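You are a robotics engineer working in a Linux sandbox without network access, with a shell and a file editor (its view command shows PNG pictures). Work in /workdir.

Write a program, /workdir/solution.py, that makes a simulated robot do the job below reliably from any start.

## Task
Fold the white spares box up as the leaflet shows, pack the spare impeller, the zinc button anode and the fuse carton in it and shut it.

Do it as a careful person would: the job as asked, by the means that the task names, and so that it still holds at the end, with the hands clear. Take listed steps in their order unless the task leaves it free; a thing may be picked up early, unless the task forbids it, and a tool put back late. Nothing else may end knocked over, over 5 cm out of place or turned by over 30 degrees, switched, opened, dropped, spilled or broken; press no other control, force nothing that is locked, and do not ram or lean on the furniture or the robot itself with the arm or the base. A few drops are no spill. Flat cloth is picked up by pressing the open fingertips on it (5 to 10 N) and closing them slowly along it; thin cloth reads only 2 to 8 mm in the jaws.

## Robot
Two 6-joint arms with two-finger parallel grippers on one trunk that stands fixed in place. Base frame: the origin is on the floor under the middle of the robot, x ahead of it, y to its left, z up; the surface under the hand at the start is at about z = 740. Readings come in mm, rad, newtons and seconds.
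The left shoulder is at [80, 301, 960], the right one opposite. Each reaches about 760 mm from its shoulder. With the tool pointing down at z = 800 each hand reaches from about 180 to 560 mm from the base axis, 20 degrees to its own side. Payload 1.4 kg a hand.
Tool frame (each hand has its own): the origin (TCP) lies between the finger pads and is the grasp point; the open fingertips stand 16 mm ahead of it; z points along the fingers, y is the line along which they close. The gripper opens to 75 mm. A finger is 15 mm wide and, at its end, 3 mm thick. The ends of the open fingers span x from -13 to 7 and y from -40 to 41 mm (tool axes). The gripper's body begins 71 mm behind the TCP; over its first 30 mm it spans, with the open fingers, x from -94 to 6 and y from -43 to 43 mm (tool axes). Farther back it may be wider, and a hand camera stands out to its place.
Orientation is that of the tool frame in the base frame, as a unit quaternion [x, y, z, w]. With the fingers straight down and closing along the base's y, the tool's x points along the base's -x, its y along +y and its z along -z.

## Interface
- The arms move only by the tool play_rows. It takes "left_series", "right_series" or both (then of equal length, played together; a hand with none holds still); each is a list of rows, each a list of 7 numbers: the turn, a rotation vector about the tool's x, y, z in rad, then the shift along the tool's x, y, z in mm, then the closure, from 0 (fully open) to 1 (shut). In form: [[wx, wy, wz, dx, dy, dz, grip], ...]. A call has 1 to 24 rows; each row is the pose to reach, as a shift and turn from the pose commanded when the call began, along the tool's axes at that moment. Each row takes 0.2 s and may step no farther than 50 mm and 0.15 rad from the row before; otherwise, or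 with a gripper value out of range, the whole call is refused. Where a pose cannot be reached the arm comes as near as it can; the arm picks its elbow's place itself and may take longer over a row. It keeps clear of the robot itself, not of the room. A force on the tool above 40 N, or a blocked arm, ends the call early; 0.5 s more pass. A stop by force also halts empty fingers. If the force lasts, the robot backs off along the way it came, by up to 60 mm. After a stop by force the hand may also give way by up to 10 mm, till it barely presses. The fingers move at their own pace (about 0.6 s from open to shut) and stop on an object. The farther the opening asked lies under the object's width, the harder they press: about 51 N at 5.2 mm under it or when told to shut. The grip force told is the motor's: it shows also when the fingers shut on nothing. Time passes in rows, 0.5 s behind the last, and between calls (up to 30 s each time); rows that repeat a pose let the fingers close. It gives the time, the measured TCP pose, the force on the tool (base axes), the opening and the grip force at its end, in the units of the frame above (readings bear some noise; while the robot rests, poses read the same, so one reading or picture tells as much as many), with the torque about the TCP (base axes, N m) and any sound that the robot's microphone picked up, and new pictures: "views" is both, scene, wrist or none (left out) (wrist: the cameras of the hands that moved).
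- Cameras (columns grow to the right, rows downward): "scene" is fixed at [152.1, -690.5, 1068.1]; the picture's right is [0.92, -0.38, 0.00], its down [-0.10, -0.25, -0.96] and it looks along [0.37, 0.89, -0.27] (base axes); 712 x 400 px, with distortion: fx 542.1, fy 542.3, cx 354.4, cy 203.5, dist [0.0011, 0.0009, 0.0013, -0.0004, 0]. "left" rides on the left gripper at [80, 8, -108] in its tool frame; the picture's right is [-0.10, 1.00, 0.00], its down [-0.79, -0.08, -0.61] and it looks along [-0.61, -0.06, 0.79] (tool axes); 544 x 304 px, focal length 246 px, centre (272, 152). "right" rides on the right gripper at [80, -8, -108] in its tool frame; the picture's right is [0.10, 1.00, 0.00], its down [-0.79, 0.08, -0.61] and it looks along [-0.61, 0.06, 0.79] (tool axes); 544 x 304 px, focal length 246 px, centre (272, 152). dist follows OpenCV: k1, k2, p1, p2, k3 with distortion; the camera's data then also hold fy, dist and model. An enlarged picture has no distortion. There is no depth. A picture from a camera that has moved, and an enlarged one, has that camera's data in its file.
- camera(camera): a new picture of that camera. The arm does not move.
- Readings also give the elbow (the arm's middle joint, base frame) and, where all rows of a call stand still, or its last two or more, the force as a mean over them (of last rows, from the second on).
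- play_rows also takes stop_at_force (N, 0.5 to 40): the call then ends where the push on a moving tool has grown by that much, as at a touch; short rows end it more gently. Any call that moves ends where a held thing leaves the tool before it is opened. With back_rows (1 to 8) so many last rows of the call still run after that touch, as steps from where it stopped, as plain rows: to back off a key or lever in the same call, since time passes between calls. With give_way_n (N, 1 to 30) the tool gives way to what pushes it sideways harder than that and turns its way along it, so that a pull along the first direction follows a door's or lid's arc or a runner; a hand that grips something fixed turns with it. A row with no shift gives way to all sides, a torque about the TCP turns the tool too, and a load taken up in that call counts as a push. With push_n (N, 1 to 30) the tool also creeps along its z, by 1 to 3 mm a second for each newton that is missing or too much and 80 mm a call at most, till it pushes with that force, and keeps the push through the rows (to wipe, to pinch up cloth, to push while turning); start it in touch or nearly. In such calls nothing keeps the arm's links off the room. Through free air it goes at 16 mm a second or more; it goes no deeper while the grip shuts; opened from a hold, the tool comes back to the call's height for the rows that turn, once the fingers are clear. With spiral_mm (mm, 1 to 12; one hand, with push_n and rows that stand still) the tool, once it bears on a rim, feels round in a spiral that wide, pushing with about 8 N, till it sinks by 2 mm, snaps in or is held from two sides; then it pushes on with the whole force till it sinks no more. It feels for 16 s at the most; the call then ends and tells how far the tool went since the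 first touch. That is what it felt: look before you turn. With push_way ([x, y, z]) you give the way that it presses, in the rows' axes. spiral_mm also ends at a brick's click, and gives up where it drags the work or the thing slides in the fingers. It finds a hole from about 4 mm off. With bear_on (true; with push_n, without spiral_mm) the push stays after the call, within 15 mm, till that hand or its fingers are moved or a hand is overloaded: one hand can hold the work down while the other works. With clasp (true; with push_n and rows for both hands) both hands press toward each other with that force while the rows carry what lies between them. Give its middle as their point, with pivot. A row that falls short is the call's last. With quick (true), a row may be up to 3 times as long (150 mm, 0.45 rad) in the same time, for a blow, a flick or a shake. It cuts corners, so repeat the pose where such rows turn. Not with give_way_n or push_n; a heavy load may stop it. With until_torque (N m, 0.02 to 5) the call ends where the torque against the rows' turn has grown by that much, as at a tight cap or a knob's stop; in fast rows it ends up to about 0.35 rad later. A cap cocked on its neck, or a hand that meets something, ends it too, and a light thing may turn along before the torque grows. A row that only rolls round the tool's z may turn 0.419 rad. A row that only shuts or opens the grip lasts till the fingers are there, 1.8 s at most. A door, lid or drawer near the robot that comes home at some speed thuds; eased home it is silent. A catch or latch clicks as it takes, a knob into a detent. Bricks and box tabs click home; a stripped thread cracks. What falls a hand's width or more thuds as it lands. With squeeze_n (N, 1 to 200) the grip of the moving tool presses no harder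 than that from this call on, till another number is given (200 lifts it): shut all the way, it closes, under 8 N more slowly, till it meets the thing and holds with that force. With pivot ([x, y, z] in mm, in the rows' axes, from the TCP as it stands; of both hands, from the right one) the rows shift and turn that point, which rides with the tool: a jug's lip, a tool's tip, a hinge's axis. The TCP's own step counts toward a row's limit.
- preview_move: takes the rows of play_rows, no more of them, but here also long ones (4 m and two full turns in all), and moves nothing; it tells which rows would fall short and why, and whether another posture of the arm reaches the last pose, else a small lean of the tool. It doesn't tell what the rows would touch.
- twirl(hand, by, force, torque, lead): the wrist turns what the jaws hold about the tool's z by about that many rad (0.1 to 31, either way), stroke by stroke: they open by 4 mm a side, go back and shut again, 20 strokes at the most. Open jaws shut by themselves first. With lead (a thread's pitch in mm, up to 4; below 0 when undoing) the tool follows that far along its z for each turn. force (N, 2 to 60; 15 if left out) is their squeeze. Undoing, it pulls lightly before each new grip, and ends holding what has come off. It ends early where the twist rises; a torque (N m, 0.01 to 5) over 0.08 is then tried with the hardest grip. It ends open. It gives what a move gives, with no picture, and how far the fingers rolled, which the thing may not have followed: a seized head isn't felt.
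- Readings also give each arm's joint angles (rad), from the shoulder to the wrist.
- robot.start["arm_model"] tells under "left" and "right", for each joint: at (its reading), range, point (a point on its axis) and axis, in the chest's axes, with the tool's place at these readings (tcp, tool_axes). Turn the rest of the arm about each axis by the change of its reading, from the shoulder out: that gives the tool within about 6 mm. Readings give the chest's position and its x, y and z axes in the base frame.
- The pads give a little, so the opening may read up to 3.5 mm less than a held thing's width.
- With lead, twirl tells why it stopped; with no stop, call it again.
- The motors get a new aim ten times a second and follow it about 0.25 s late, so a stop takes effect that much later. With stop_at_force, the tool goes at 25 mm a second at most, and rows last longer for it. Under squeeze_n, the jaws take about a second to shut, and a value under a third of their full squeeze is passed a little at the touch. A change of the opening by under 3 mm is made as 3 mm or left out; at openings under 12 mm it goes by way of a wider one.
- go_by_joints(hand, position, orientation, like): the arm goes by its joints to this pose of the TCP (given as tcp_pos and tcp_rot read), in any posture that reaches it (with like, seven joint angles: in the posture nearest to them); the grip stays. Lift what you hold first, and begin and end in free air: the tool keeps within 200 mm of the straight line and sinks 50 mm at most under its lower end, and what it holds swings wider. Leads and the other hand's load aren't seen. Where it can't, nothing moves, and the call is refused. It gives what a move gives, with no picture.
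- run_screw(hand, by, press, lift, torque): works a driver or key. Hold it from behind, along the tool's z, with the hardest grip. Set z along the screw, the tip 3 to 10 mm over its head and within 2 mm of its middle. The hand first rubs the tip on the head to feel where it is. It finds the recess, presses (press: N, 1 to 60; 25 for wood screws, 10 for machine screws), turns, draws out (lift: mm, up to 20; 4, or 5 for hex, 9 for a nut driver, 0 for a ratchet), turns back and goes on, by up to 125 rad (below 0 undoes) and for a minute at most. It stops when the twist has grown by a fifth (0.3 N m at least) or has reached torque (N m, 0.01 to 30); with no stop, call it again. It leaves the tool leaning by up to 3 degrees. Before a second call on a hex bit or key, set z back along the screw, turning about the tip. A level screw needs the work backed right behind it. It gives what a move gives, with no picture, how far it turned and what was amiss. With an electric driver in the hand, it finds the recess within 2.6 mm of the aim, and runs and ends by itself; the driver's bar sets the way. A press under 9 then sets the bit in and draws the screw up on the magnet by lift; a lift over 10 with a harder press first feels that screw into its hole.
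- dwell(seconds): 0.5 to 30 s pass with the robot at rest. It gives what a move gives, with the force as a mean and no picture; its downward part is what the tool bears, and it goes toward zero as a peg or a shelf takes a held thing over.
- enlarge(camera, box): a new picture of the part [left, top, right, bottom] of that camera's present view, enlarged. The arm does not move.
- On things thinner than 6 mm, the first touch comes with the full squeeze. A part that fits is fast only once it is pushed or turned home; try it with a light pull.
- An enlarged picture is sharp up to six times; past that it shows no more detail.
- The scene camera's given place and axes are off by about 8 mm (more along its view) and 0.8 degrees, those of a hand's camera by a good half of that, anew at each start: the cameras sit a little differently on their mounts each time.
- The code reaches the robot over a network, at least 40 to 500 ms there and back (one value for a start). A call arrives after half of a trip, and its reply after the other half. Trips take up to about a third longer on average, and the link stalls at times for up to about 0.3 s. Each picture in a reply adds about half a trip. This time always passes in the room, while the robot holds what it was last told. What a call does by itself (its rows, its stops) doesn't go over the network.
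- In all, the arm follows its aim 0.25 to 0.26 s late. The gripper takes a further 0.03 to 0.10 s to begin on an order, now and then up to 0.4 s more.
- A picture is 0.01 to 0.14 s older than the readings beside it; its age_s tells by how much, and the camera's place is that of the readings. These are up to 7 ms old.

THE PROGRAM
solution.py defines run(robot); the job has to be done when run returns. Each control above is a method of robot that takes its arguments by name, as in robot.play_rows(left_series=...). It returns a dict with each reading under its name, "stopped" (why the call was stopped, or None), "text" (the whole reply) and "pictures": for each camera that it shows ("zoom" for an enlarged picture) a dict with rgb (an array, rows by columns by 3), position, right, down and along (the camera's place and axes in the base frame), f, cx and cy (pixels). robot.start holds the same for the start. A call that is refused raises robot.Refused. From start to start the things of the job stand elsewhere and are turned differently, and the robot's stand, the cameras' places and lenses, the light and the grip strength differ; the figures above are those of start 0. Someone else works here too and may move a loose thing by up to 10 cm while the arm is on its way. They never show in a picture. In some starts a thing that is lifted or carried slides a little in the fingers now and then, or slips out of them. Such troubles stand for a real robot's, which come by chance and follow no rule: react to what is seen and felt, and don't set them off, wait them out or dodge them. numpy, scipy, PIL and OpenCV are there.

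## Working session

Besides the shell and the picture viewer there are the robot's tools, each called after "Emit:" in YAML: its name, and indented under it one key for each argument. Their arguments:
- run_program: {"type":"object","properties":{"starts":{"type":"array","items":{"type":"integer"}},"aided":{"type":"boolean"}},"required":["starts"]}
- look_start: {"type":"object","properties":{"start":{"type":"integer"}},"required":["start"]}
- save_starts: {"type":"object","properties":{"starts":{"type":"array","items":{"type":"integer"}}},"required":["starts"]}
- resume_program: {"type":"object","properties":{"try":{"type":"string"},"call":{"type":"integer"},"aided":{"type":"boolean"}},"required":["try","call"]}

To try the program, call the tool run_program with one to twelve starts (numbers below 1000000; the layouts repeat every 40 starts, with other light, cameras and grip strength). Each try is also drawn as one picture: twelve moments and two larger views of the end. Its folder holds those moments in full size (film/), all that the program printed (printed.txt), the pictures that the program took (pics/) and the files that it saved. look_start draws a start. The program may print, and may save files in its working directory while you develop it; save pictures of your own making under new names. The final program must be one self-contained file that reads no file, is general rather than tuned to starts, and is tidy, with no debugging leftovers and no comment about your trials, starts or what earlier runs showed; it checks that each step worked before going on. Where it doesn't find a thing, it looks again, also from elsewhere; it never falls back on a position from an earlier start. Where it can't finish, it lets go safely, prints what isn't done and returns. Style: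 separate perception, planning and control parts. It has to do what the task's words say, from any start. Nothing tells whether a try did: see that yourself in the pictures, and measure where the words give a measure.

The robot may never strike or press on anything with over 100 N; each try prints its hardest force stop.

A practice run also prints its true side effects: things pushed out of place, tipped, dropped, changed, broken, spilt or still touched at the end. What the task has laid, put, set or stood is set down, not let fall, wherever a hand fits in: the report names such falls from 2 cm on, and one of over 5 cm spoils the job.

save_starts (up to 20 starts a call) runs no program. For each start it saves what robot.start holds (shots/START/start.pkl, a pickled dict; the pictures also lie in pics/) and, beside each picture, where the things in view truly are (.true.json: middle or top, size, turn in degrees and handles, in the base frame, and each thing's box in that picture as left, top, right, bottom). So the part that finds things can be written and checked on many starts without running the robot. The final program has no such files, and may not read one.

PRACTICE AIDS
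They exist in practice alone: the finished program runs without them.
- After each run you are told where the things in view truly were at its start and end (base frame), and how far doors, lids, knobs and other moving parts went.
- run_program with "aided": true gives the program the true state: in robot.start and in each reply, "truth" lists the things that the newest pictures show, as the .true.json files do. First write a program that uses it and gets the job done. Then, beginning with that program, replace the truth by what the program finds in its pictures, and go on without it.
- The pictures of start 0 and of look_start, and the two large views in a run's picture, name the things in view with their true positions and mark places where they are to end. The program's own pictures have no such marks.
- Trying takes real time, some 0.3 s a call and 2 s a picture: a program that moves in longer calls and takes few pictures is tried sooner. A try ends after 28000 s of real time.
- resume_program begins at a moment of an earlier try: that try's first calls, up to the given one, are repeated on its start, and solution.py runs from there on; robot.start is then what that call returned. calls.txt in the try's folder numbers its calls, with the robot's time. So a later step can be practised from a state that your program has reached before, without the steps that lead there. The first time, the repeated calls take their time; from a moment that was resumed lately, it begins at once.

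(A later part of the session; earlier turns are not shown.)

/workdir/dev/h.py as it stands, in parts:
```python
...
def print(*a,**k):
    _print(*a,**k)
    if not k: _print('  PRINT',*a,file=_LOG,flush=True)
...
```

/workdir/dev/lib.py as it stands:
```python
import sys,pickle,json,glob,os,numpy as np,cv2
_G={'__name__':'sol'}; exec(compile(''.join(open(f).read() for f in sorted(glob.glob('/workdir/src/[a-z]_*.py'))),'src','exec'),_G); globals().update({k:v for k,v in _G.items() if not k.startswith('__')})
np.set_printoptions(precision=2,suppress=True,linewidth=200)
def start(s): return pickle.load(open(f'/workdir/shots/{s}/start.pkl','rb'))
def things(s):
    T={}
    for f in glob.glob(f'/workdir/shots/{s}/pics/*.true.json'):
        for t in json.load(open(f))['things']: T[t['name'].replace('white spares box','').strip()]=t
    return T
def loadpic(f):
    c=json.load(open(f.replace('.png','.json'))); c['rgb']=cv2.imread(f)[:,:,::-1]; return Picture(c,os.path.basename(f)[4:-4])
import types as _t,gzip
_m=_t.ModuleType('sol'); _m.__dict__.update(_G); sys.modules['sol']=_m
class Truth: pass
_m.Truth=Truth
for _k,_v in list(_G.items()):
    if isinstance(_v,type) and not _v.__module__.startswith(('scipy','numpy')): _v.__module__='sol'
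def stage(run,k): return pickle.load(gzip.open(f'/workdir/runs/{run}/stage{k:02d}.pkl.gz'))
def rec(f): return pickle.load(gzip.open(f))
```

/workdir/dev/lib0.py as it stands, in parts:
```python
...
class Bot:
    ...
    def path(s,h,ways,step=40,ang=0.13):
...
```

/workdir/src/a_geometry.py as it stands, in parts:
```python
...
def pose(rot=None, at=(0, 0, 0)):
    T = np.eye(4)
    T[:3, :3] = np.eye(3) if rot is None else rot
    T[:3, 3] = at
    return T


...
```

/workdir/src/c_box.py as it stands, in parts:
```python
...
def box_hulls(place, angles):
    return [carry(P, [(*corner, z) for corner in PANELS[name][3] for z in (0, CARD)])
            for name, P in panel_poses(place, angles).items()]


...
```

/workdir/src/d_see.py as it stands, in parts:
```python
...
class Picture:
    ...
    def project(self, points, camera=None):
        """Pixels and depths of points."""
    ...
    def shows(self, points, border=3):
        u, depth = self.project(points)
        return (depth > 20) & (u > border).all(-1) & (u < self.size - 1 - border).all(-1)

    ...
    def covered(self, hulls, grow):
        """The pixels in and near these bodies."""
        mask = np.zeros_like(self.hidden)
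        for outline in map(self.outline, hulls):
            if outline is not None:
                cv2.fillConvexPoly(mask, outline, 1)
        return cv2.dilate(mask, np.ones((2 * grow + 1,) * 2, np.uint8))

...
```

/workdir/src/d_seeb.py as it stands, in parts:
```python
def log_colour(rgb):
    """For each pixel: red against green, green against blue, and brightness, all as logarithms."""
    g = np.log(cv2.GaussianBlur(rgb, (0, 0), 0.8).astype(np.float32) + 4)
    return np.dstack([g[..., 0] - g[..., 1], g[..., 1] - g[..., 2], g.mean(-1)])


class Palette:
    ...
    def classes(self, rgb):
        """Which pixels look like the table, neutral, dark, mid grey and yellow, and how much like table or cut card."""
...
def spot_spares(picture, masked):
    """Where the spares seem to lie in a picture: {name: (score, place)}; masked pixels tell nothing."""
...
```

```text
truly, at the start (base frame, mm): white spares box middle [362.0, 74.0, 741.0], turned -154.0 degrees; spare impeller middle [548.0, 431.0, 751.0], turned 5.0 degrees; white spares box inside top [363.0, 72.0, 743.0], turned -154.0 degrees; zinc button anode middle [349.0, 401.0, 750.0], turned -58.0 degrees; fuse carton middle [312.0, -291.0, 750.0], turned 34.0 degrees; white spares box right back ear middle [296.0, -72.0, 741.0], turned to 0.0 degrees (shut 90.0, open 0.0); white spares box right side middle [251.0, 21.0, 741.0], turned to 0.0 degrees (shut 90.0, open 0.0); white spares box right lid wing middle [349.0, -159.0, 741.0], turned to 0.0 degrees (shut 90.0, open 0.0); white spares box back wall middle [407.0, -19.0, 741.0], turned to -0.0 degrees (shut 90.0, open 0.0); white spares box lid middle [449.0, -108.0, 741.0], turned to 0.0 degrees (shut 90.0, open 0.0); white spares box right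 front ear middle [207.0, 113.0, 741.0], turned to -0.0 degrees (shut 90.0, open 0.0); white spares box inner wall middle [292.0, 220.0, 741.0], turned to -0.0 degrees (shut 90.0, open 0.0); white spares box front wall middle [318.0, 167.0, 741.0], turned to -0.0 degrees (shut 90.0, open 0.0); white spares box wall top middle [305.0, 194.0, 741.0], turned to -0.0 degrees (shut 90.0, open 0.0); white spares box left front ear middle [429.0, 219.0, 741.0], turned to -0.0 degrees (shut 90.0, open 0.0); white spares box lid flap middle [490.0, -192.0, 741.0], turned to 0.0 degrees (shut 90.0, open 0.0)
truly, at the end (base frame, mm): white spares box wall top middle [437.0, 178.0, 795.0], turned to 87.4 degrees (shut 90.0, open 0.0)
truly, parts that move: white spares box right back ear turns from 90 (shut) to 0 (open) degrees: 0 at the start, -27.9 to 145.9 on the way, 89.4 at the end; white spares box right side turns from 90 (shut) to 0 (open) degrees: 0 at the start, 0 to 146.6 on the way, 89.3 at the end; white spares box right lid wing turns from 90 (shut) to 0 (open) degrees: 0 at the start, 0 to 149.8 on the way, 89.3 at the end; white spares box back wall turns from 90 (shut) to 0 (open) degrees: -0 at the start, -1.4 to 90.5 on the way, 87.5 at the end; white spares box lid turns from 90 (shut) to 0 (open) degrees: 0 at the start, -1 to 90.8 on the way, 90.8 at the end; white spares box right front ear turns from 90 (shut) to 0 (open) degrees: -0 at the start, -28 to 146 on the way, 89.6 at the end; white spares box inner wall turns from 90 (shut) to 0 (open) degrees: -0 at the start, -0.1 to 108.6 on the way, 91.8 at the end; white spares box front wall turns from 90 (shut) to 0 (open) degrees: -0 at the start, -0.1 to 90.5 on the way, 89.5 at the end
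ALL DONE 499

start 180: the program ran to its end; ended at 1463 s after 547 calls; force stops 0; side effects: none; picture: runs/090_start180/film.png
truly, at the start (base frame, mm): white spares box middle [339.0, 166.0, 741.0], turned 178.0 degrees; spare impeller middle [489.0, 546.0, 751.0], turned -40.0 degrees; white spares box inside top [339.0, 164.0, 743.0], turned 178.0 degrees; zinc button anode middle [224.0, 421.0, 750.0], turned 175.0 degrees; fuse carton middle [431.0, -268.0, 750.0], turned -171.0 degrees; white spares box right back ear middle [213.0, 67.0, 741.0], turned to 0.0 degrees (shut 90.0, open 0.0); white spares box back wall middle [336.0, 62.0, 741.0], turned to -0.0 degrees (shut 90.0, open 0.0); white spares box right front ear middle [219.0, 272.0, 741.0], turned to -0.0 degrees (shut 90.0, open 0.0); white spares box inner wall middle [344.0, 328.0, 741.0], turned to -0.0 degrees (shut 90.0, open 0.0); white spares box wall top middle [343.0, 299.0, 741.0], turned to -0.0 degrees (shut 90.0, open 0.0); white spares box right lid wing middle [221.0, -35.0, 741.0], turned to 0.0 degrees (shut 90.0, open 0.0); white spares box lid middle [333.0, -36.0, 741.0], turned to 0.0 degrees (shut 90.0, open 0.0); white spares box front wall middle [342.0, 269.0, 741.0], turned to -0.0 degrees (shut 90.0, open 0.0); white spares box right side middle [216.0, 169.0, 741.0], turned to 0.0 degrees (shut 90.0, open 0.0); white spares box lid flap middle [330.0, -129.0, 741.0], turned to 0.0 degrees (shut 90.0, open 0.0); white spares box left back ear middle [459.0, 59.0, 741.0], turned to 0.0 degrees (shut 90.0, open 0.0)
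truly, at the end (base frame, mm): white spares box wall top middle [399.0, 193.0, 795.0], turned to 87.7 degrees (shut 90.0, open 0.0); white spares box front wall middle [399.0, 196.0, 768.0], turned to 89.5 degrees (shut 90.0, open 0.0); white spares box lid flap middle [400.0, 185.0, 776.0], turned to 88.6 degrees (shut 90.0, open 0.0); white spares box inner wall middle [400.0, 189.0, 769.0], turned to 91.6 degrees (shut 90.0, open 0.0)
truly, parts that move: white spares box right back ear turns from 90 (shut) to 0 (open) degrees: 0 at the start, -28.6 to 144.6 on the way, 89.4 at the end; white spares box back wall turns from 90 (shut) to 0 (open) degrees: -0 at the start, -0.3 to 90.5 on the way, 87.5 at the end; white spares box right front ear turns from 90 (shut) to 0 (open) degrees: -0 at the start, -29.9 to 145.8 on the way, 89.6 at the end; white spares box inner wall turns from 90 (shut) to 0 (open) degrees: -0 at the start, -0 to 110.5 on the way, 91.6 at the end; white spares box wall top turns from 90 (shut) to 0 (open) degrees: -0 at the start, -0 to 98.3 on the way, 87.7 at the end; white spares box right lid wing turns from 90 (shut) to 0 (open) degrees: 0 at the start, 0 to 150 on the way, 89.4 at the end; white spares box lid turns from 90 (shut) to 0 (open) degrees: 0 at the start, -0.3 to 90.9 on the way, 90.9 at the end; white spares box front wall turns from 90 (shut) to 0 (open) degrees: -0 at the start, -0.1 to 90.5 on the way, 89.5 at the end
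A try failed, as stopped in row 5 (right hand): the held thing left the tool; the commanded pose is now the measured one
A try failed, as stopped in row 6 (left hand): the held thing left the tool; the commanded pose is now the measured one
ALL DONE 546

start 182: the program ran to its end; ended at 163 s after 84 calls; force stops 0; side effects: none; picture: runs/090_start182/film.png
truly, at the start (base frame, mm): white spares box middle [470.0, -96.0, 741.0], turned -12.0 degrees; spare impeller middle [378.0, 263.0, 751.0], turned -176.0 degrees; white spares box inside top [470.0, -94.0, 743.0], turned -12.0 degrees; zinc button anode middle [573.0, 279.0, 750.0], turned -85.0 degrees; fuse carton middle [457.0, -420.0, 750.0], turned 143.0 degrees; white spares box left front ear middle [328.0, -170.0, 741.0], turned to -0.0 degrees (shut 90.0, open 0.0); white spares box left side middle [350.0, -69.0, 741.0], turned to 0.0 degrees (shut 90.0, open 0.0); white spares box front wall middle [448.0, -197.0, 741.0], turned to -0.0 degrees (shut 90.0, open 0.0); white spares box wall top middle [441.0, -226.0, 741.0], turned to -0.0 degrees (shut 90.0, open 0.0); white spares box inner wall middle [435.0, -255.0, 741.0], turned to -0.0 degrees (shut 90.0, open 0.0); white spares box left back ear middle [372.0, 31.0, 741.0], turned to 0.0 degrees (shut 90.0, open 0.0); white spares box back wall middle [492.0, 5.0, 741.0], turned to -0.0 degrees (shut 90.0, open 0.0); white spares box right front ear middle [568.0, -222.0, 741.0], turned to -0.0 degrees (shut 90.0, open 0.0); white spares box left lid wing middle [404.0, 128.0, 741.0], turned to 0.0 degrees (shut 90.0, open 0.0); white spares box right side middle [590.0, -122.0, 741.0], turned to 0.0 degrees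 (shut 90.0, open 0.0); white spares box lid middle [513.0, 101.0, 741.0], turned to 0.0 degrees (shut 90.0, open 0.0)
truly, at the end (base frame, mm): white spares box middle [470.0, -96.0, 741.0], turned -12.0 degrees; white spares box inside top [470.0, -94.0, 743.0], turned -12.0 degrees; zinc button anode middle [573.0, 279.0, 750.0], turned -85.0 degrees; fuse carton middle [457.0, -420.0, 750.0], turned 143.0 degrees; white spares box lid flap middle [533.0, 192.0, 741.0], turned to 0.0 degrees (shut 90.0, open 0.0); white spares box lid middle [513.0, 101.0, 741.0], turned to 0.0 degrees (shut 90.0, open 0.0); white spares box left lid wing middle [404.0, 128.0, 741.0], turned to 0.0 degrees (shut 90.0, open 0.0); white spares box right lid wing middle [623.0, 80.0, 741.0], turned to 0.0 degrees (shut 90.0, open 0.0); white spares box back wall middle [492.0, 5.0, 741.0], turned to -0.0 degrees (shut 90.0, open 0.0); white spares box left back ear middle [372.0, 31.0, 741.0], turned to 0.0 degrees (shut 90.0, open 0.0); white spares box right back ear middle [612.0, -22.0, 741.0], turned to 0.0 degrees (shut 90.0, open 0.0); white spares box inner wall middle [435.0, -255.0, 741.0], turned to -0.0 degrees (shut 90.0, open 0.0); box leaflet middle [758.0, 31.0, 873.0], turned -86.0 degrees; white spares box wall top middle [441.0, -226.0, 741.0], turned to -0.0 degrees (shut 90.0, open 0.0); white spares box right front ear middle [568.0, -222.0, 741.0], turned to -0.0 degrees (shut 90.0, open 0.0); white spares box left side middle [350.0, -69.0, 741.0], turned to 0.0 degrees (shut 90.0, open 0.0)
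truly, parts that move: white spares box left front ear turns from 90 (shut) to 0 (open) degrees: -0 at the start, -0 to -0 on the way, -0 at the end; white spares box left side turns from 90 (shut) to 0 (open) degrees: 0 at the start, 0 to 0 on the way, 0 at the end; white spares box front wall turns from 90 (shut) to 0 (open) degrees: -0 at the start, -0 to -0 on the way, -0 at the end; white spares box wall top turns from 90 (shut) to 0 (open) degrees: -0 at the start, -0 to -0 on the way, -0 at the end; white spares box inner wall turns from 90 (shut) to 0 (open) degrees: -0 at the start, -0 to -0 on the way, -0 at the end; white spares box left back ear turns from 90 (shut) to 0 (open) degrees: 0 at the start, 0 to 0 on the way, 0 at the end; white spares box back wall turns from 90 (shut) to 0 (open) degrees: -0 at the start, -0 to -0 on the way, -0 at the end; white spares box right front ear turns from 90 (shut) to 0 (open) degrees: -0 at the start, -0 to -0 on the way, -0 at the end
FAILED look over the table 84 Trouble('the impeller is not to be found')

start 189: the program ran to its end; ended at 766 s after 335 calls; force stops 0; side effects: none; picture: runs/090_start189/film.png
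truly, at the start (base frame, mm): white spares box middle [294.0, -216.0, 741.0], turned -55.0 degrees; spare impeller middle [310.0, 36.0, 751.0], turned -51.0 degrees; white spares box inside top [295.0, -215.0, 743.0], turned -55.0 degrees; zinc button anode middle [572.0, -13.0, 750.0], turned -95.0 degrees; white spares box left back ear middle [307.0, -56.0, 741.0], turned to 0.0 degrees (shut 90.0, open 0.0); white spares box left side middle [223.0, -115.0, 741.0], turned to 0.0 degrees (shut 90.0, open 0.0); white spares box left lid wing middle [396.0, -6.0, 741.0], turned to 0.0 degrees (shut 90.0, open 0.0); white spares box right front ear middle [281.0, -375.0, 741.0], turned to -0.0 degrees (shut 90.0, open 0.0); white spares box back wall middle [378.0, -156.0, 741.0], turned to -0.0 degrees (shut 90.0, open 0.0); white spares box left front ear middle [139.0, -174.0, 741.0], turned to -0.0 degrees (shut 90.0, open 0.0); white spares box right side middle [365.0, -316.0, 741.0], turned to 0.0 degrees (shut 90.0, open 0.0); white spares box lid middle [459.0, -100.0, 741.0], turned to 0.0 degrees (shut 90.0, open 0.0); white spares box front wall middle [210.0, -275.0, 741.0], turned to -0.0 degrees (shut 90.0, open 0.0); white spares box wall top middle [185.0, -293.0, 741.0], turned to -0.0 degrees (shut 90.0, open 0.0); white spares box inner wall middle [161.0, -309.0, 741.0], turned to -0.0 degrees (shut 90.0, open 0.0); white spares box lid flap middle [535.0, -46.0, 741.0], turned to 0.0 degrees (shut 90.0, open 0.0)
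truly, at the end (base frame, mm): white spares box middle [294.0, -216.0, 741.0], turned -55.0 degrees; spare impeller middle [310.0, 36.0, 751.0], turned -51.0 degrees; white spares box inside top [295.0, -215.0, 743.0], turned -55.0 degrees; zinc button anode middle [572.0, -13.0, 750.0], turned -95.0 degrees; white spares box left lid wing middle [396.0, -6.0, 741.0], turned to 0.0 degrees (shut 90.0, open 0.0); white spares box left front ear middle [139.0, -174.0, 741.0], turned to -0.0 degrees (shut 90.0, open 0.0); white spares box left back ear middle [307.0, -56.0, 741.0], turned to 0.0 degrees (shut 90.0, open 0.0); white spares box left side middle [223.0, -115.0, 741.0], turned to 0.0 degrees (shut 90.0, open 0.0); white spares box lid flap middle [535.0, -46.0, 741.0], turned to 0.0 degrees (shut 90.0, open 0.0); white spares box lid middle [459.0, -100.0, 741.0], turned to 0.0 degrees (shut 90.0, open 0.0); white spares box back wall middle [378.0, -156.0, 741.0], turned to -0.0 degrees (shut 90.0, open 0.0); white spares box front wall middle [210.0, -275.0, 741.0], turned to -0.0 degrees (shut 90.0, open 0.0); white spares box right lid wing middle [526.0, -190.0, 741.0], turned to 0.0 degrees (shut 90.0, open 0.0); white spares box right back ear middle [449.0, -257.0, 741.0], turned to 0.0 degrees (shut 90.0, open 0.0); white spares box right front ear middle [281.0, -375.0, 741.0], turned to -0.0 degrees (shut 90.0, open 0.0); white spares box right side middle [365.0, -316.0, 741.0], turned to 0.0 degrees (shut 90.0, open 0.0)
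truly, parts that move: white spares box left back ear turns from 90 (shut) to 0 (open) degrees: 0 at the start, 0 to 0 on the way, 0 at the end; white spares box left side turns from 90 (shut) to 0 (open) degrees: 0 at the start, 0 to 0 on the way, 0 at the end; white spares box left lid wing turns from 90 (shut) to 0 (open) degrees: 0 at the start, 0 to 0 on the way, 0 at the end; white spares box right front ear turns from 90 (shut) to 0 (open) degrees: -0 at the start, -0 to -0 on the way, -0 at the end; white spares box back wall turns from 90 (shut) to 0 (open) degrees: -0 at the start, -0 to -0 on the way, -0 at the end; white spares box left front ear turns from 90 (shut) to 0 (open) degrees: -0 at the start, -0 to -0 on the way, -0 at the end; white spares box right side turns from 90 (shut) to 0 (open) degrees: 0 at the start, 0 to 0 on the way, 0 at the end; white spares box lid turns from 90 (shut) to 0 (open) degrees: 0 at the start, 0 to 0 on the way, 0 at the end
A try failed, as the right arm cannot get there
A try failed, as the right arm cannot get there
While drawing back: the right arm cannot get there
A try failed, as the right arm cannot get there
A try failed, as the right arm cannot get there
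FAILED look over the table 335 Trouble('all tries have failed')

start 163: the program ran to its end; ended at 1723 s after 619 calls; force stops 0; side effects: none; picture: runs/090_start163/film.png
truly, at the start (base frame, mm): white spares box middle [453.0, 16.0, 741.0], turned 28.0 degrees; spare impeller middle [489.0, 472.0, 751.0], turned -115.0 degrees; white spares box inside top [452.0, 18.0, 743.0], turned 28.0 degrees; zinc button anode middle [648.0, 288.0, 750.0], turned 3.0 degrees; fuse carton middle [576.0, -324.0, 750.0], turned -6.0 degrees; white spares box lid flap middle [316.0, 277.0, 741.0], turned to 0.0 degrees (shut 90.0, open 0.0); white spares box lid middle [359.0, 194.0, 741.0], turned to 0.0 degrees (shut 90.0, open 0.0); white spares box right lid wing middle [457.0, 250.0, 741.0], turned to 0.0 degrees (shut 90.0, open 0.0); white spares box left lid wing middle [258.0, 145.0, 741.0], turned to 0.0 degrees (shut 90.0, open 0.0); white spares box back wall middle [405.0, 108.0, 741.0], turned to -0.0 degrees (shut 90.0, open 0.0); white spares box right back ear middle [514.0, 164.0, 741.0], turned to 0.0 degrees (shut 90.0, open 0.0); white spares box left back ear middle [296.0, 50.0, 741.0], turned to 0.0 degrees (shut 90.0, open 0.0); white spares box right side middle [562.0, 74.0, 741.0], turned to 0.0 degrees (shut 90.0, open 0.0); white spares box left side middle [344.0, -41.0, 741.0], turned to 0.0 degrees (shut 90.0, open 0.0); white spares box left front ear middle [392.0, -132.0, 741.0], turned to -0.0 degrees (shut 90.0, open 0.0); white spares box front wall middle [501.0, -75.0, 741.0], turned to -0.0 degrees (shut 90.0, open 0.0)
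truly, at the end (base frame, mm): white spares box wall top middle [389.0, -194.0, 795.0], turned to 87.6 degrees (shut 90.0, open 0.0); white spares box front wall middle [388.0, -197.0, 768.0], turned to 89.5 degrees (shut 90.0, open 0.0); white spares box lid flap middle [390.0, -185.0, 775.0], turned to 88.2 degrees (shut 90.0, open 0.0); white spares box inner wall middle [389.0, -190.0, 769.0], turned to 91.6 degrees (shut 90.0, open 0.0)
truly, parts that move: white spares box lid flap turns from 90 (shut) to 0 (open) degrees: 0 at the start, -18.2 to 121.1 on the way, 88.2 at the end; white spares box lid turns from 90 (shut) to 0 (open) degrees: 0 at the start, -0.3 to 91.4 on the way, 91.4 at the end; white spares box right lid wing turns from 90 (shut) to 0 (open) degrees: 0 at the start, -0.5 to 149 on the way, 88.9 at the end; white spares box left lid wing turns from 90 (shut) to 0 (open) degrees: 0 at the start, 0 to 149.7 on the way, 89.1 at the end; white spares box back wall turns from 90 (shut) to 0 (open) degrees: -0 at the start, -0.7 to 90.5 on the way, 87.5 at the end; white spares box right back ear turns from 90 (shut) to 0 (open) degrees: 0 at the start, -75.2 to 145.5 on the way, 89.4 at the end; white spares box left back ear turns from 90 (shut) to 0 (open) degrees: 0 at the start, -27.9 to 145.6 on the way, 89.4 at the end; white spares box right side turns from 90 (shut) to 0 (open) degrees: 0 at the start, 0 to 160 on the way, 89.4 at the end
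A try failed, as the card does not stay folded
A try failed, as the right jaws read 0.0 mm where they should hold card
A try failed, as the right jaws read 0.0 mm where they should hold card
ALL DONE 617

start 183: the program ran to its end; ended at 1680 s after 537 calls; force stops 1, the hardest at 40 N; side effects: none; picture: runs/090_start183/film.png
truly, at the start (base frame, mm): white spares box middle [527.0, 37.0, 741.0], turned 157.0 degrees; spare impeller middle [525.0, 357.0, 751.0], turned -77.0 degrees; white spares box inside top [527.0, 36.0, 743.0], turned 157.0 degrees; zinc button anode middle [721.0, 238.0, 750.0], turned -2.0 degrees; fuse carton middle [510.0, -398.0, 750.0], turned 57.0 degrees; white spares box right lid wing middle [345.0, -108.0, 741.0], turned to 0.0 degrees (shut 90.0, open 0.0); white spares box right back ear middle [374.0, -10.0, 741.0], turned to 0.0 degrees (shut 90.0, open 0.0); white spares box right front ear middle [453.0, 179.0, 741.0], turned to -0.0 degrees (shut 90.0, open 0.0); white spares box right side middle [414.0, 85.0, 741.0], turned to 0.0 degrees (shut 90.0, open 0.0); white spares box lid middle [450.0, -149.0, 741.0], turned to 0.0 degrees (shut 90.0, open 0.0); white spares box back wall middle [488.0, -58.0, 741.0], turned to -0.0 degrees (shut 90.0, open 0.0); white spares box lid flap middle [414.0, -235.0, 741.0], turned to 0.0 degrees (shut 90.0, open 0.0); white spares box front wall middle [567.0, 132.0, 741.0], turned to -0.0 degrees (shut 90.0, open 0.0); white spares box wall top middle [579.0, 160.0, 741.0], turned to -0.0 degrees (shut 90.0, open 0.0); white spares box inner wall middle [590.0, 187.0, 741.0], turned to -0.0 degrees (shut 90.0, open 0.0); white spares box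 left lid wing middle [552.0, -195.0, 741.0], turned to 0.0 degrees (shut 90.0, open 0.0)
truly, at the end (base frame, mm): white spares box wall top middle [412.0, 201.0, 795.0], turned to 88.9 degrees (shut 90.0, open 0.0)
truly, parts that move: white spares box right lid wing turns from 90 (shut) to 0 (open) degrees: 0 at the start, 0 to 149 on the way, 88.8 at the end; white spares box right back ear turns from 90 (shut) to 0 (open) degrees: 0 at the start, -30.1 to 146.2 on the way, 89.4 at the end; white spares box right front ear turns from 90 (shut) to 0 (open) degrees: -0 at the start, -31.2 to 145.4 on the way, 89.6 at the end; white spares box right side turns from 90 (shut) to 0 (open) degrees: 0 at the start, 0 to 147.4 on the way, 89.4 at the end; white spares box lid turns from 90 (shut) to 0 (open) degrees: 0 at the start, -0.3 to 91.8 on the way, 91.8 at the end; white spares box back wall turns from 90 (shut) to 0 (open) degrees: -0 at the start, -1.3 to 90.5 on the way, 87.5 at the end; white spares box lid flap turns from 90 (shut) to 0 (open) degrees: 0 at the start, -19.5 to 121.6 on the way, 87.9 at the end; white spares box front wall turns from 90 (shut) to 0 (open) degrees: -0 at the start, -0.1 to 90.5 on the way, 89.5 at the end
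A try failed, as the anode had to be moved first
ALL DONE 536

start 193: the program ran to its end; ended at 154 s after 85 calls; force stops 0; side effects: none; picture: runs/090_start193/film.png
truly, at the start (base frame, mm): white spares box middle [422.0, 195.0, 741.0], turned 176.0 degrees; spare impeller middle [339.0, 499.0, 751.0], turned -95.0 degrees; white spares box inside top [422.0, 193.0, 743.0], turned 176.0 degrees; zinc button anode middle [663.0, 465.0, 750.0], turned 50.0 degrees; fuse carton middle [398.0, -371.0, 750.0], turned 124.0 degrees; white spares box right lid wing middle [296.0, -2.0, 741.0], turned to 0.0 degrees (shut 90.0, open 0.0); white spares box right front ear middle [306.0, 305.0, 741.0], turned to -0.0 degrees (shut 90.0, open 0.0); white spares box right back ear middle [292.0, 101.0, 741.0], turned to 0.0 degrees (shut 90.0, open 0.0); white spares box right side middle [299.0, 203.0, 741.0], turned to 0.0 degrees (shut 90.0, open 0.0); white spares box lid middle [409.0, -6.0, 741.0], turned to 0.0 degrees (shut 90.0, open 0.0); white spares box lid flap middle [402.0, -99.0, 741.0], turned to 0.0 degrees (shut 90.0, open 0.0); white spares box back wall middle [415.0, 92.0, 741.0], turned to -0.0 degrees (shut 90.0, open 0.0); white spares box front wall middle [429.0, 298.0, 741.0], turned to -0.0 degrees (shut 90.0, open 0.0); white spares box wall top middle [431.0, 328.0, 741.0], turned to -0.0 degrees (shut 90.0, open 0.0); white spares box inner wall middle [433.0, 357.0, 741.0], turned to -0.0 degrees (shut 90.0, open 0.0); white spares box left lid wing middle [520.0, -17.0, 741.0], turned to 0.0 degrees (shut 90.0, open 0.0)
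truly, at the end (base frame, mm): white spares box middle [422.0, 195.0, 741.0], turned 176.0 degrees; spare impeller middle [339.0, 499.0, 751.0], turned -95.0 degrees; zinc button anode middle [663.0, 465.0, 750.0], turned 50.0 degrees; white spares box lid flap middle [402.0, -99.0, 741.0], turned to 0.0 degrees (shut 90.0, open 0.0); white spares box left lid wing middle [520.0, -17.0, 741.0], turned to 0.0 degrees (shut 90.0, open 0.0); white spares box lid middle [409.0, -6.0, 741.0], turned to 0.0 degrees (shut 90.0, open 0.0); white spares box left back ear middle [538.0, 84.0, 741.0], turned to 0.0 degrees (shut 90.0, open 0.0); white spares box back wall middle [415.0, 92.0, 741.0], turned to -0.0 degrees (shut 90.0, open 0.0); box leaflet middle [803.0, 26.0, 873.0], turned -97.0 degrees; white spares box right back ear middle [292.0, 101.0, 741.0], turned to 0.0 degrees (shut 90.0, open 0.0); white spares box inner wall middle [433.0, 357.0, 741.0], turned to -0.0 degrees (shut 90.0, open 0.0); white spares box right front ear middle [306.0, 305.0, 741.0], turned to -0.0 degrees (shut 90.0, open 0.0); white spares box left side middle [545.0, 187.0, 741.0], turned to 0.0 degrees (shut 90.0, open 0.0)
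truly, parts that move: white spares box right lid wing turns from 90 (shut) to 0 (open) degrees: 0 at the start, 0 to 0 on the way, 0 at the end; white spares box right front ear turns from 90 (shut) to 0 (open) degrees: -0 at the start, -0 to -0 on the way, -0 at the end; white spares box right back ear turns from 90 (shut) to 0 (open) degrees: 0 at the start, 0 to 0 on the way, 0 at the end; white spares box right side turns from 90 (shut) to 0 (open) degrees: 0 at the start, 0 to 0 on the way, 0 at the end; white spares box lid turns from 90 (shut) to 0 (open) degrees: 0 at the start, 0 to 0 on the way, 0 at the end; white spares box lid flap turns from 90 (shut) to 0 (open) degrees: 0 at the start, 0 to 0 on the way, 0 at the end; white spares box back wall turns from 90 (shut) to 0 (open) degrees: -0 at the start, -0 to -0 on the way, -0 at the end; white spares box front wall turns from 90 (shut) to 0 (open) degrees: -0 at the start, -0 to -0 on the way, -0 at the end
FAILED look over the table 85 Trouble('the carton is not to be found')

start 194: the program ran to its end; ended at 1522 s after 524 calls; force stops 0; side effects: none; picture: runs/090_start194/film.png
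truly, at the start (base frame, mm): white spares box middle [480.0, 103.0, 741.0], turned 157.0 degrees; spare impeller middle [503.0, 462.0, 751.0], turned -174.0 degrees; white spares box inside top [480.0, 101.0, 743.0], turned 157.0 degrees; zinc button anode middle [541.0, 367.0, 750.0], turned -130.0 degrees; fuse carton middle [597.0, -127.0, 750.0], turned 11.0 degrees; white spares box right lid wing middle [298.0, -43.0, 741.0], turned to 0.0 degrees (shut 90.0, open 0.0); white spares box right back ear middle [327.0, 55.0, 741.0], turned to 0.0 degrees (shut 90.0, open 0.0); white spares box lid middle [403.0, -83.0, 741.0], turned to 0.0 degrees (shut 90.0, open 0.0); white spares box lid flap middle [367.0, -169.0, 741.0], turned to 0.0 degrees (shut 90.0, open 0.0); white spares box back wall middle [441.0, 7.0, 741.0], turned to -0.0 degrees (shut 90.0, open 0.0); white spares box right side middle [367.0, 150.0, 741.0], turned to 0.0 degrees (shut 90.0, open 0.0); white spares box left lid wing middle [505.0, -129.0, 741.0], turned to 0.0 degrees (shut 90.0, open 0.0); white spares box left back ear middle [554.0, -39.0, 741.0], turned to 0.0 degrees (shut 90.0, open 0.0); white spares box right front ear middle [407.0, 245.0, 741.0], turned to -0.0 degrees (shut 90.0, open 0.0); white spares box left side middle [594.0, 55.0, 741.0], turned to 0.0 degrees (shut 90.0, open 0.0); white spares box front wall middle [520.0, 198.0, 741.0], turned to -0.0 degrees (shut 90.0, open 0.0)
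truly, at the end (base frame, mm): white spares box wall top middle [383.0, 173.0, 795.0], turned to 88.5 degrees (shut 90.0, open 0.0)
truly, parts that move: white spares box right lid wing turns from 90 (shut) to 0 (open) degrees: 0 at the start, 0 to 149.3 on the way, 89 at the end; white spares box right back ear turns from 90 (shut) to 0 (open) degrees: 0 at the start, -28.3 to 145.1 on the way, 89.4 at the end; white spares box lid turns from 90 (shut) to 0 (open) degrees: 0 at the start, -0.3 to 91.5 on the way, 91.5 at the end; white spares box lid flap turns from 90 (shut) to 0 (open) degrees: 0 at the start, -17.2 to 122.5 on the way, 88.1 at the end; white spares box back wall turns from 90 (shut) to 0 (open) degrees: -0 at the start, -0.4 to 90.5 on the way, 87.5 at the end; white spares box right side turns from 90 (shut) to 0 (open) degrees: 0 at the start, 0 to 147 on the way, 89.4 at the end; white spares box left lid wing turns from 90 (shut) to 0 (open) degrees: 0 at the start, 0 to 149.5 on the way, 89.2 at the end; white spares box left back ear turns from 90 (shut) to 0 (open) degrees: 0 at the start, -26.3 to 145.6 on the way, 89.4 at the end
A try failed, as the carton had to be moved first
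ALL DONE 523

start 161: the program ran to its end; ended at 1413 s after 511 calls; force stops 0; side effects: none; picture: runs/090_start161/film.png
truly, at the start (base frame, mm): white spares box middle [437.0, 131.0, 741.0], turned 159.0 degrees; spare impeller middle [671.0, 283.0, 751.0], turned 45.0 degrees; white spares box inside top [436.0, 129.0, 743.0], turned 159.0 degrees; zinc button anode middle [447.0, 436.0, 750.0], turned 92.0 degrees; fuse carton middle [308.0, -288.0, 750.0], turned -90.0 degrees; white spares box right front ear middle [358.0, 270.0, 741.0], turned to -0.0 degrees (shut 90.0, open 0.0); white spares box right lid wing middle [260.0, -21.0, 741.0], turned to 0.0 degrees (shut 90.0, open 0.0); white spares box right side middle [322.0, 174.0, 741.0], turned to 0.0 degrees (shut 90.0, open 0.0); white spares box lid middle [366.0, -57.0, 741.0], turned to 0.0 degrees (shut 90.0, open 0.0); white spares box front wall middle [473.0, 228.0, 741.0], turned to -0.0 degrees (shut 90.0, open 0.0); white spares box wall top middle [484.0, 256.0, 741.0], turned to -0.0 degrees (shut 90.0, open 0.0); white spares box right back ear middle [286.0, 78.0, 741.0], turned to 0.0 degrees (shut 90.0, open 0.0); white spares box lid flap middle [333.0, -145.0, 741.0], turned to 0.0 degrees (shut 90.0, open 0.0); white spares box inner wall middle [494.0, 283.0, 741.0], turned to -0.0 degrees (shut 90.0, open 0.0); white spares box back wall middle [401.0, 34.0, 741.0], turned to -0.0 degrees (shut 90.0, open 0.0); white spares box left lid wing middle [470.0, -100.0, 741.0], turned to 0.0 degrees (shut 90.0, open 0.0)
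truly, at the end (base frame, mm): white spares box wall top middle [400.0, 192.0, 795.0], turned to 88.2 degrees (shut 90.0, open 0.0); white spares box front wall middle [400.0, 195.0, 768.0], turned to 89.5 degrees (shut 90.0, open 0.0); white spares box lid flap middle [401.0, 183.0, 776.0], turned to 88.4 degrees (shut 90.0, open 0.0); white spares box inner wall middle [401.0, 188.0, 769.0], turned to 91.1 degrees (shut 90.0, open 0.0)
truly, parts that move: white spares box right front ear turns from 90 (shut) to 0 (open) degrees: -0 at the start, -29.1 to 145 on the way, 89.6 at the end; white spares box right lid wing turns from 90 (shut) to 0 (open) degrees: 0 at the start, 0 to 149.8 on the way, 89.2 at the end; white spares box right side turns from 90 (shut) to 0 (open) degrees: 0 at the start, 0 to 146.8 on the way, 89.3 at the end; white spares box lid turns from 90 (shut) to 0 (open) degrees: 0 at the start, -0.3 to 91.2 on the way, 91.2 at the end; white spares box front wall turns from 90 (shut) to 0 (open) degrees: -0 at the start, -0.1 to 90.5 on the way, 89.5 at the end; white spares box wall top turns from 90 (shut) to 0 (open) degrees: -0 at the start, -0 to 98.1 on the way, 88.2 at the end; white spares box right back ear turns from 90 (shut) to 0 (open) degrees: 0 at the start, -27.9 to 146 on the way, 89.4 at the end; white spares box lid flap turns from 90 (shut) to 0 (open) degrees: 0 at the start, -17.7 to 123.4 on the way, 88.4 at the end
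A try failed, as stopped in row 5 (right hand): the held thing left the tool; the commanded pose is now the measured one
ALL DONE 510
```

```bash
cd /workdir
for s in 182 193; do echo == $s; cut -c1-160 runs/090_start$s/log.txt | head -32; done; echo == 189; cut -c1-170 runs/090_start189/log.txt | head -24
```

```text
== 182
STAGE 0 look over the table call 0 clock 0 15:38:09
  calibrate left 3-16 (477,-88,-12.0) true (470,-96,-12.4) misfit 0.76 tips True
  calibrate right 27-41 (470,-91,-12.1) true (470,-96,-12.4) misfit 0.61 tips True
  spares 54 r carton(458,-415,144.8) err[-0.7  0.4]
  spares 56 l
  spares 58 r carton(462,-414,144.8) err[3.3 1.9]
  spares 60 l
  spares 62 l
  spares 64 r
  spares 66 r
  spares 68 l
  spares 70 r carton(458,-416,146.2) err[ 0.3 -0.6]
  spares 72 l
  spares 74 l
  spares 76 r
  spares 78 r
  spares 80 r
  spares 82 r carton(456,-416,144.0) err[-2.7 -0.6]
  spares 84 r
  PRINT FAILED look over the table 84 Trouble('the impeller is not to be found')
FAILED look over the table Traceback (most recent call last):
  File "solution.py", line 2879, in run
    log(f"STAGE {k} {what} call {r.calls} clock {job.arms.reply['clock']:.0f} {time.strftime('%H:%M:%S')}"); job.persist(action,TRIES)
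                                                                                                             ~~~~~~~~~~~^^^^^^^^^^^^^^
  File "solution.py", line 2475, in persist
    return action(again)
  File "solution.py", line 2406, in survey
    self.find_spare(name)
    ~~~~~~~~~~~~~~~^^^^^^
  File "solution.py", line 2319, in find_spare
    raise Trouble(f"the {name} is not to be found")
sol.Trouble: the impeller is not to be found
== 193
STAGE 0 look over the table call 0 clock 0 15:38:34
  calibrate left 3-15 (426,189,175.8) true (422,195,176.1) misfit 0.9 tips True
  calibrate right 26-40 (424,193,175.8) true (422,195,176.1) misfit 0.8 tips True
  spares 53 l
  spares 55 l
  spares 57 r
  spares 59 l
  spares 61 l anode(664,460,0.0) err[-2.1 -1.8]
  spares 63 r
  spares 65 l
  spares 67 r
  spares 69 l anode(664,460,0.0) err[-2.1 -1.8]
  spares 71 r
  spares 73 l
  spares 75 r
  spares 77 l impeller(342,499,0.0) err[0.2 1.6]
  spares 79 r
  spares 81 l anode(665,462,0.0) err[-1.1  0.7]
  spares 83 l
  spares 85 l
  PRINT FAILED look over the table 85 Trouble('the carton is not to be found')
FAILED look over the table Traceback (most recent call last):
  File "solution.py", line 2879, in run
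    log(f"STAGE {k} {what} call {r.calls} clock {job.arms.reply['clock']:.0f} {time.strftime('%H:%M:%S')}"); job.persist(action,TRIES)
                                                                                                             ~~~~~~~~~~~^^^^^^^^^^^^^^
  File "solution.py", line 2475, in persist
    return action(again)
  File "solution.py", line 2406, in survey
    self.find_spare(name)
    ~~~~~~~~~~~~~~~^^^^^^
  File "solution.py", line 2319, in find_spare
    raise Trouble(f"the {name} is not to be found")
== 189
STAGE 0 look over the table call 0 clock 0 15:38:09
  calibrate left 3-17 (288,-216,-54.9) true (294,-216,-54.8) misfit 0.72 tips True
  calibrate right 28-45 (286,-216,-54.9) true (294,-216,-54.8) misfit 0.69 tips True
  spares 58 r
  spares 60 r
  spares 62 r
  spares 64 r
  spares 66 r
  spares 68 l impeller(301,36,0.0) err[-1.   0.9]
  spares 70 r
  spares 72 r
  spares 74 l impeller(300,36,0.0) err[-2.5  0.4]
  spares 76 l anode(563,-14,0.0) err[-0.9  0.3]
   TEXT 78 right OOR: row 4 (row 4: meets the robot's body; short by 24.0 mm and 0.122 rad)
  PRINT A try failed, as the right arm cannot get there
  look 85 l1 (284,-216,-55.0) mis 0.81 d0.8  [2s] err(-0.6,-1.5,-0.1) 
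  calibrate left 90-103 (287,-216,-54.9) true (294,-216,-54.8) misfit 0.6 tips True
  calibrate right 114-131 (285,-216,-54.9) true (294,-216,-54.8) misfit 0.65 tips True
  spares 144 r
  spares 146 r
  spares 148 r
  spares 150 r
  spares 152 r
  spares 154 l impeller(301,37,0.0) err[-0.6  1.6]
```

```bash
cd /workdir; sed -n 1,95p src/d_seeb.py; cat dev/vs.py
```

```text
def log_colour(rgb):
    """For each pixel: red against green, green against blue, and brightness, all as logarithms."""
    g = np.log(cv2.GaussianBlur(rgb, (0, 0), 0.8).astype(np.float32) + 4)
    return np.dstack([g[..., 0] - g[..., 1], g[..., 1] - g[..., 2], g.mean(-1)])


class Palette:
    """How one camera renders the white card and the table, learnt from pictures of the flat blank."""

    def __init__(self, pictures, place):
        rim, outward = BLANK_RIM
        around = rim + 22 * outward - CARD * Z

        def colour(points):
            points = carry(place, points)
            return np.median(np.vstack([sample(log_colour(p.rgb), p.project(points)[0])[p.clear(points)] for p in pictures]), 0)

        self.white, self.table = colour(rim - 15 * outward), colour(around[~on_blank(around, 12)])

    def classes(self, rgb):
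        """Which pixels look like the table, neutral, dark, mid grey and yellow, and how much like table or cut card."""
        colour = log_colour(rgb)
        red, yellow = np.moveaxis((colour - self.white)[..., :2], -1, 0)
        warm = (red + yellow) / (self.table - self.white)[:2].sum()
        hue = cv2.GaussianBlur(yellow - red - warm * ((self.table - self.white) @ (-1, 1, 0)), (0, 0), 1.5)
        level = colour[..., 2] - self.table[2]
        neutral = (np.abs(warm) < 0.45) & (np.abs(hue) < 0.2)
        streak = cv2.morphologyEx(warm.clip(0) - 0.7 * level, cv2.MORPH_TOPHAT, np.ones((7, 7), np.uint8))
        olive = 5 * (hue - 0.03).clip(0)  # shaded card takes on the tint of the walls
        brown = np.maximum((warm - olive - 0.25) / 0.45, (streak - 0.1) / 0.4).clip(0, 1).astype(np.float32)
        table = (warm > 0.55) & (warm < 1.6) & (np.abs(hue) < 0.06) & (level > -1.0)
        return {"brown": brown, "table": table, "bare": np.abs(hue) < 0.035, "neutral": neutral, "dark": (level < -0.5) & ~table,
                "grey": neutral & (level > -0.5), "yellow": (yellow > 0.45) & (hue > 0.3)}


class Bench:
    """A plan of the table, from the votes of many pictures."""

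    CELL, LOW, SHAPE = 5.0, np.array([-200.0, -900.0]), (250, 360)

    def __init__(self, blank):
        self.blank = blank
        self.grid = np.stack(np.meshgrid(*map(np.arange, self.SHAPE), indexing="ij"), -1) * self.CELL + self.LOW
        self.points = np.concatenate([self.grid, np.full(self.SHAPE + (1,), TABLE)], -1)
        self.votes = {name: np.zeros(self.SHAPE, np.float32) for name in ("all", "table", "neutral")}

    def add(self, picture):
        rays = self.points - picture.pose[:3, 3]
        steep = -rays[..., 2] / np.linalg.norm(rays, axis=-1)
        weight = picture.clear(self.points) * (steep > 0.2) * steep
        card = on_blank(carry(inverse(self.blank), self.points), 8)
        pixels = picture.project(self.points)[0]
        self.votes["all"] += weight * ~card
        for name, image in (("table", picture.classes["table"] & picture.classes["bare"]), ("neutral", picture.classes["neutral"])):
            self.votes[name] += weight * ~card * sample(image.astype(np.float32), pixels)

    def share(self, name):
        return self.votes[name] / (self.votes["all"] + 0.2)

    def leaflet(self):
        """The middle of the leaflet's foot, with x pointing to its back."""
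        half = LEAFLET_SIZE[0] / 2
        x, y = np.meshgrid(*[np.arange(-50, 51) * self.CELL] * 2, indexing="ij")
        body = ((x > 0) & (x < 90) & (np.abs(y) < half)).astype(np.float32)
        around = ((x > -35) & (x < 25) & (np.abs(y) < half + 35)) * (1 - body)
        table, neutral = self.share("table"), self.share("neutral")
        found = []
        for yaw in range(-80, 81, 2):
            M = cv2.getRotationMatrix2D((50, 50), yaw, 1)
            score = sum(cv2.filter2D(image, -1, cv2.warpAffine(kernel.astype(np.float32), M, (101, 101)), borderType=cv2.BORDER_CONSTANT)
                        for image, kernel in ((neutral - 3 * table, body), (2 * table - neutral, around)))
            score[np.hypot(*np.moveaxis(self.grid, -1, 0)) < 380] = -np.inf
            i = np.unravel_index(score.argmax(), score.shape)
            found.append((float(score[i]) / body.sum(), *self.grid[i], yaw))
        score, x, y, yaw = max(found)
        return on_table(x, y, yaw) if score > 0.5 else None

    def outline(self):
        """The rectangle that the table fills."""
        seen = self.votes["all"] / (self.votes["all"] + 0.2)
        evidence = self.share("table") + self.share("neutral") - 0.6 * seen
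        away = np.linalg.norm(self.grid - self.blank[:2, 3], axis=-1)

        def limit(along, within, start):
            bins = np.clip((along[within] - start) / self.CELL + 1, 0, 200).astype(int)
            sums = np.cumsum(np.bincount(bins, evidence[within], 201))
            return sums.max(), start + self.CELL * sums.argmax()

        found = []
        for yaw in range(-60, 61, 2):
            x, y = np.moveaxis(self.grid @ turn(Z, yaw)[:2, :2], -1, 0)
            x0, y0 = self.blank[:2, 3] @ turn(Z, yaw)[:2, :2]
            score, near = limit(-x, away < 480, 60 - x0)
            within = (x > 20 - near) & (x < 400 - near)
import sys; sys.path.insert(0,'/workdir/dev')
from tl import *
ims=[]
for c in sys.argv[2:]:
    R=rec(f'runs/{sys.argv[1]}/spare{int(c):04d}.pkl.gz'); p=R['pic']; p.classes=R['pal'][p.camera].classes(p.rgb)
    masked=p.blind|p.covered(box_hulls(R['place'],R['angles']),3); sp=spot_spares(p,masked)
    print(c,{n:(round(v[0],2),v[1][:2,3].round()) for n,v in sp.items()},{n:v[0][:2].round() for n,v in R['true'].items()})
    for n,v in sp.items():
        f,pl=fit_spare(p,masked,n,v[1]); print('   ',n,round(f,2),pl[:2,3].round(),p.clear(carry(pl,1.15*SPARES[n].hull)).mean())
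    ims.append(np.hstack([p.rgb,(np.dstack([p.classes['dark'],p.classes['grey'],masked*0.6])*255).astype(np.uint8)]))
cv2.imwrite('tmp.png',np.vstack(ims)[:,:,::-1])
```

```bash
cd /workdir; cat > /tmp/v.py <<'E'
import sys; sys.path.insert(0,'/workdir/dev')
from lib import *
def show(run,name,n=3):
    out=[]
    Rs=[(f,rec(f)) for f in sorted(glob.glob(f'runs/{run}/spare*.gz'))]
    tr=[R['true'][name][0] for f,R in Rs if name in R['true']][0]
    for f,R in Rs:
        p=R['pic']
        if p.shows(np.array(tr)[None])[0]:
            p.classes=R['pal'][p.camera].classes(p.rgb); px=p.project(np.array(tr))[0]
            masked=p.blind|p.covered(box_hulls(R['place'],R['angles']),3); sp=spot_spares(p,masked)
            x,y=px.astype(int); col=np.median(log_colour(p.rgb)[max(y-4,0):y+4,max(x-4,0):x+4].reshape(-1,3),0); pal=R['pal'][p.camera]
            print(f[-11:-7],p.camera,px.round(),'d',round(np.linalg.norm(p.pose[:3,3]-tr)),'masked',masked[y,x],{k:(round(v[0],2),v[1][:2,3].round()) for k,v in sp.items()},'col',col-pal.white,'table',pal.table-pal.white,pal.table[2].round(2))
            if len(out)<n: out.append(np.hstack([p.rgb,(np.dstack([p.classes['dark' if name=='impeller' else 'yellow'],p.classes['table']*0.5,masked*0.6])*255).astype(np.uint8)]))
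    return out
ims=show('090_start182','impeller',2)+show('090_start193','carton',2)
cv2.imwrite('tmp.png',cv2.resize(np.vstack(ims)[:,:,::-1],None,fx=.8,fy=.8,interpolation=cv2.INTER_AREA))
E
python3 /tmp/v.py
```

```text
0064 right [459. 252.] d 652 masked 1 {'carton': (1.0, array([ 460., -414.]))} col [ 0.07 -0.04 -2.38] table [ 0.26  0.29 -0.69] 4.51
0068 left [306.  41.] d 300 masked 1 {} col [ 0.21  0.47 -1.52] table [ 0.23  0.23 -0.59] 4.67
0072 left [340. 145.] d 373 masked 1 {'carton': (0.91, array([ 420., -386.]))} col [ 0.08  0.07 -1.44] table [ 0.23  0.23 -0.59] 4.67
0055 left [ 48. 287.] d 732 masked 1 {'impeller': (0.74, array([336., 490.])), 'anode': (0.96, array([656., 462.]))} col [ 0.17  0.89 -0.48] table [ 0.23  0.23 -0.61] 4.71
0071 right [139.  23.] d 325 masked 1 {'anode': (0.87, array([660., 454.]))} col [ 0.18  1.09 -0.49] table [ 0.24  0.23 -0.59] 4.63
0075 right [131. 123.] d 397 masked 1 {} col [ 0.16  0.95 -0.4 ] table [ 0.24  0.23 -0.59] 4.63
```

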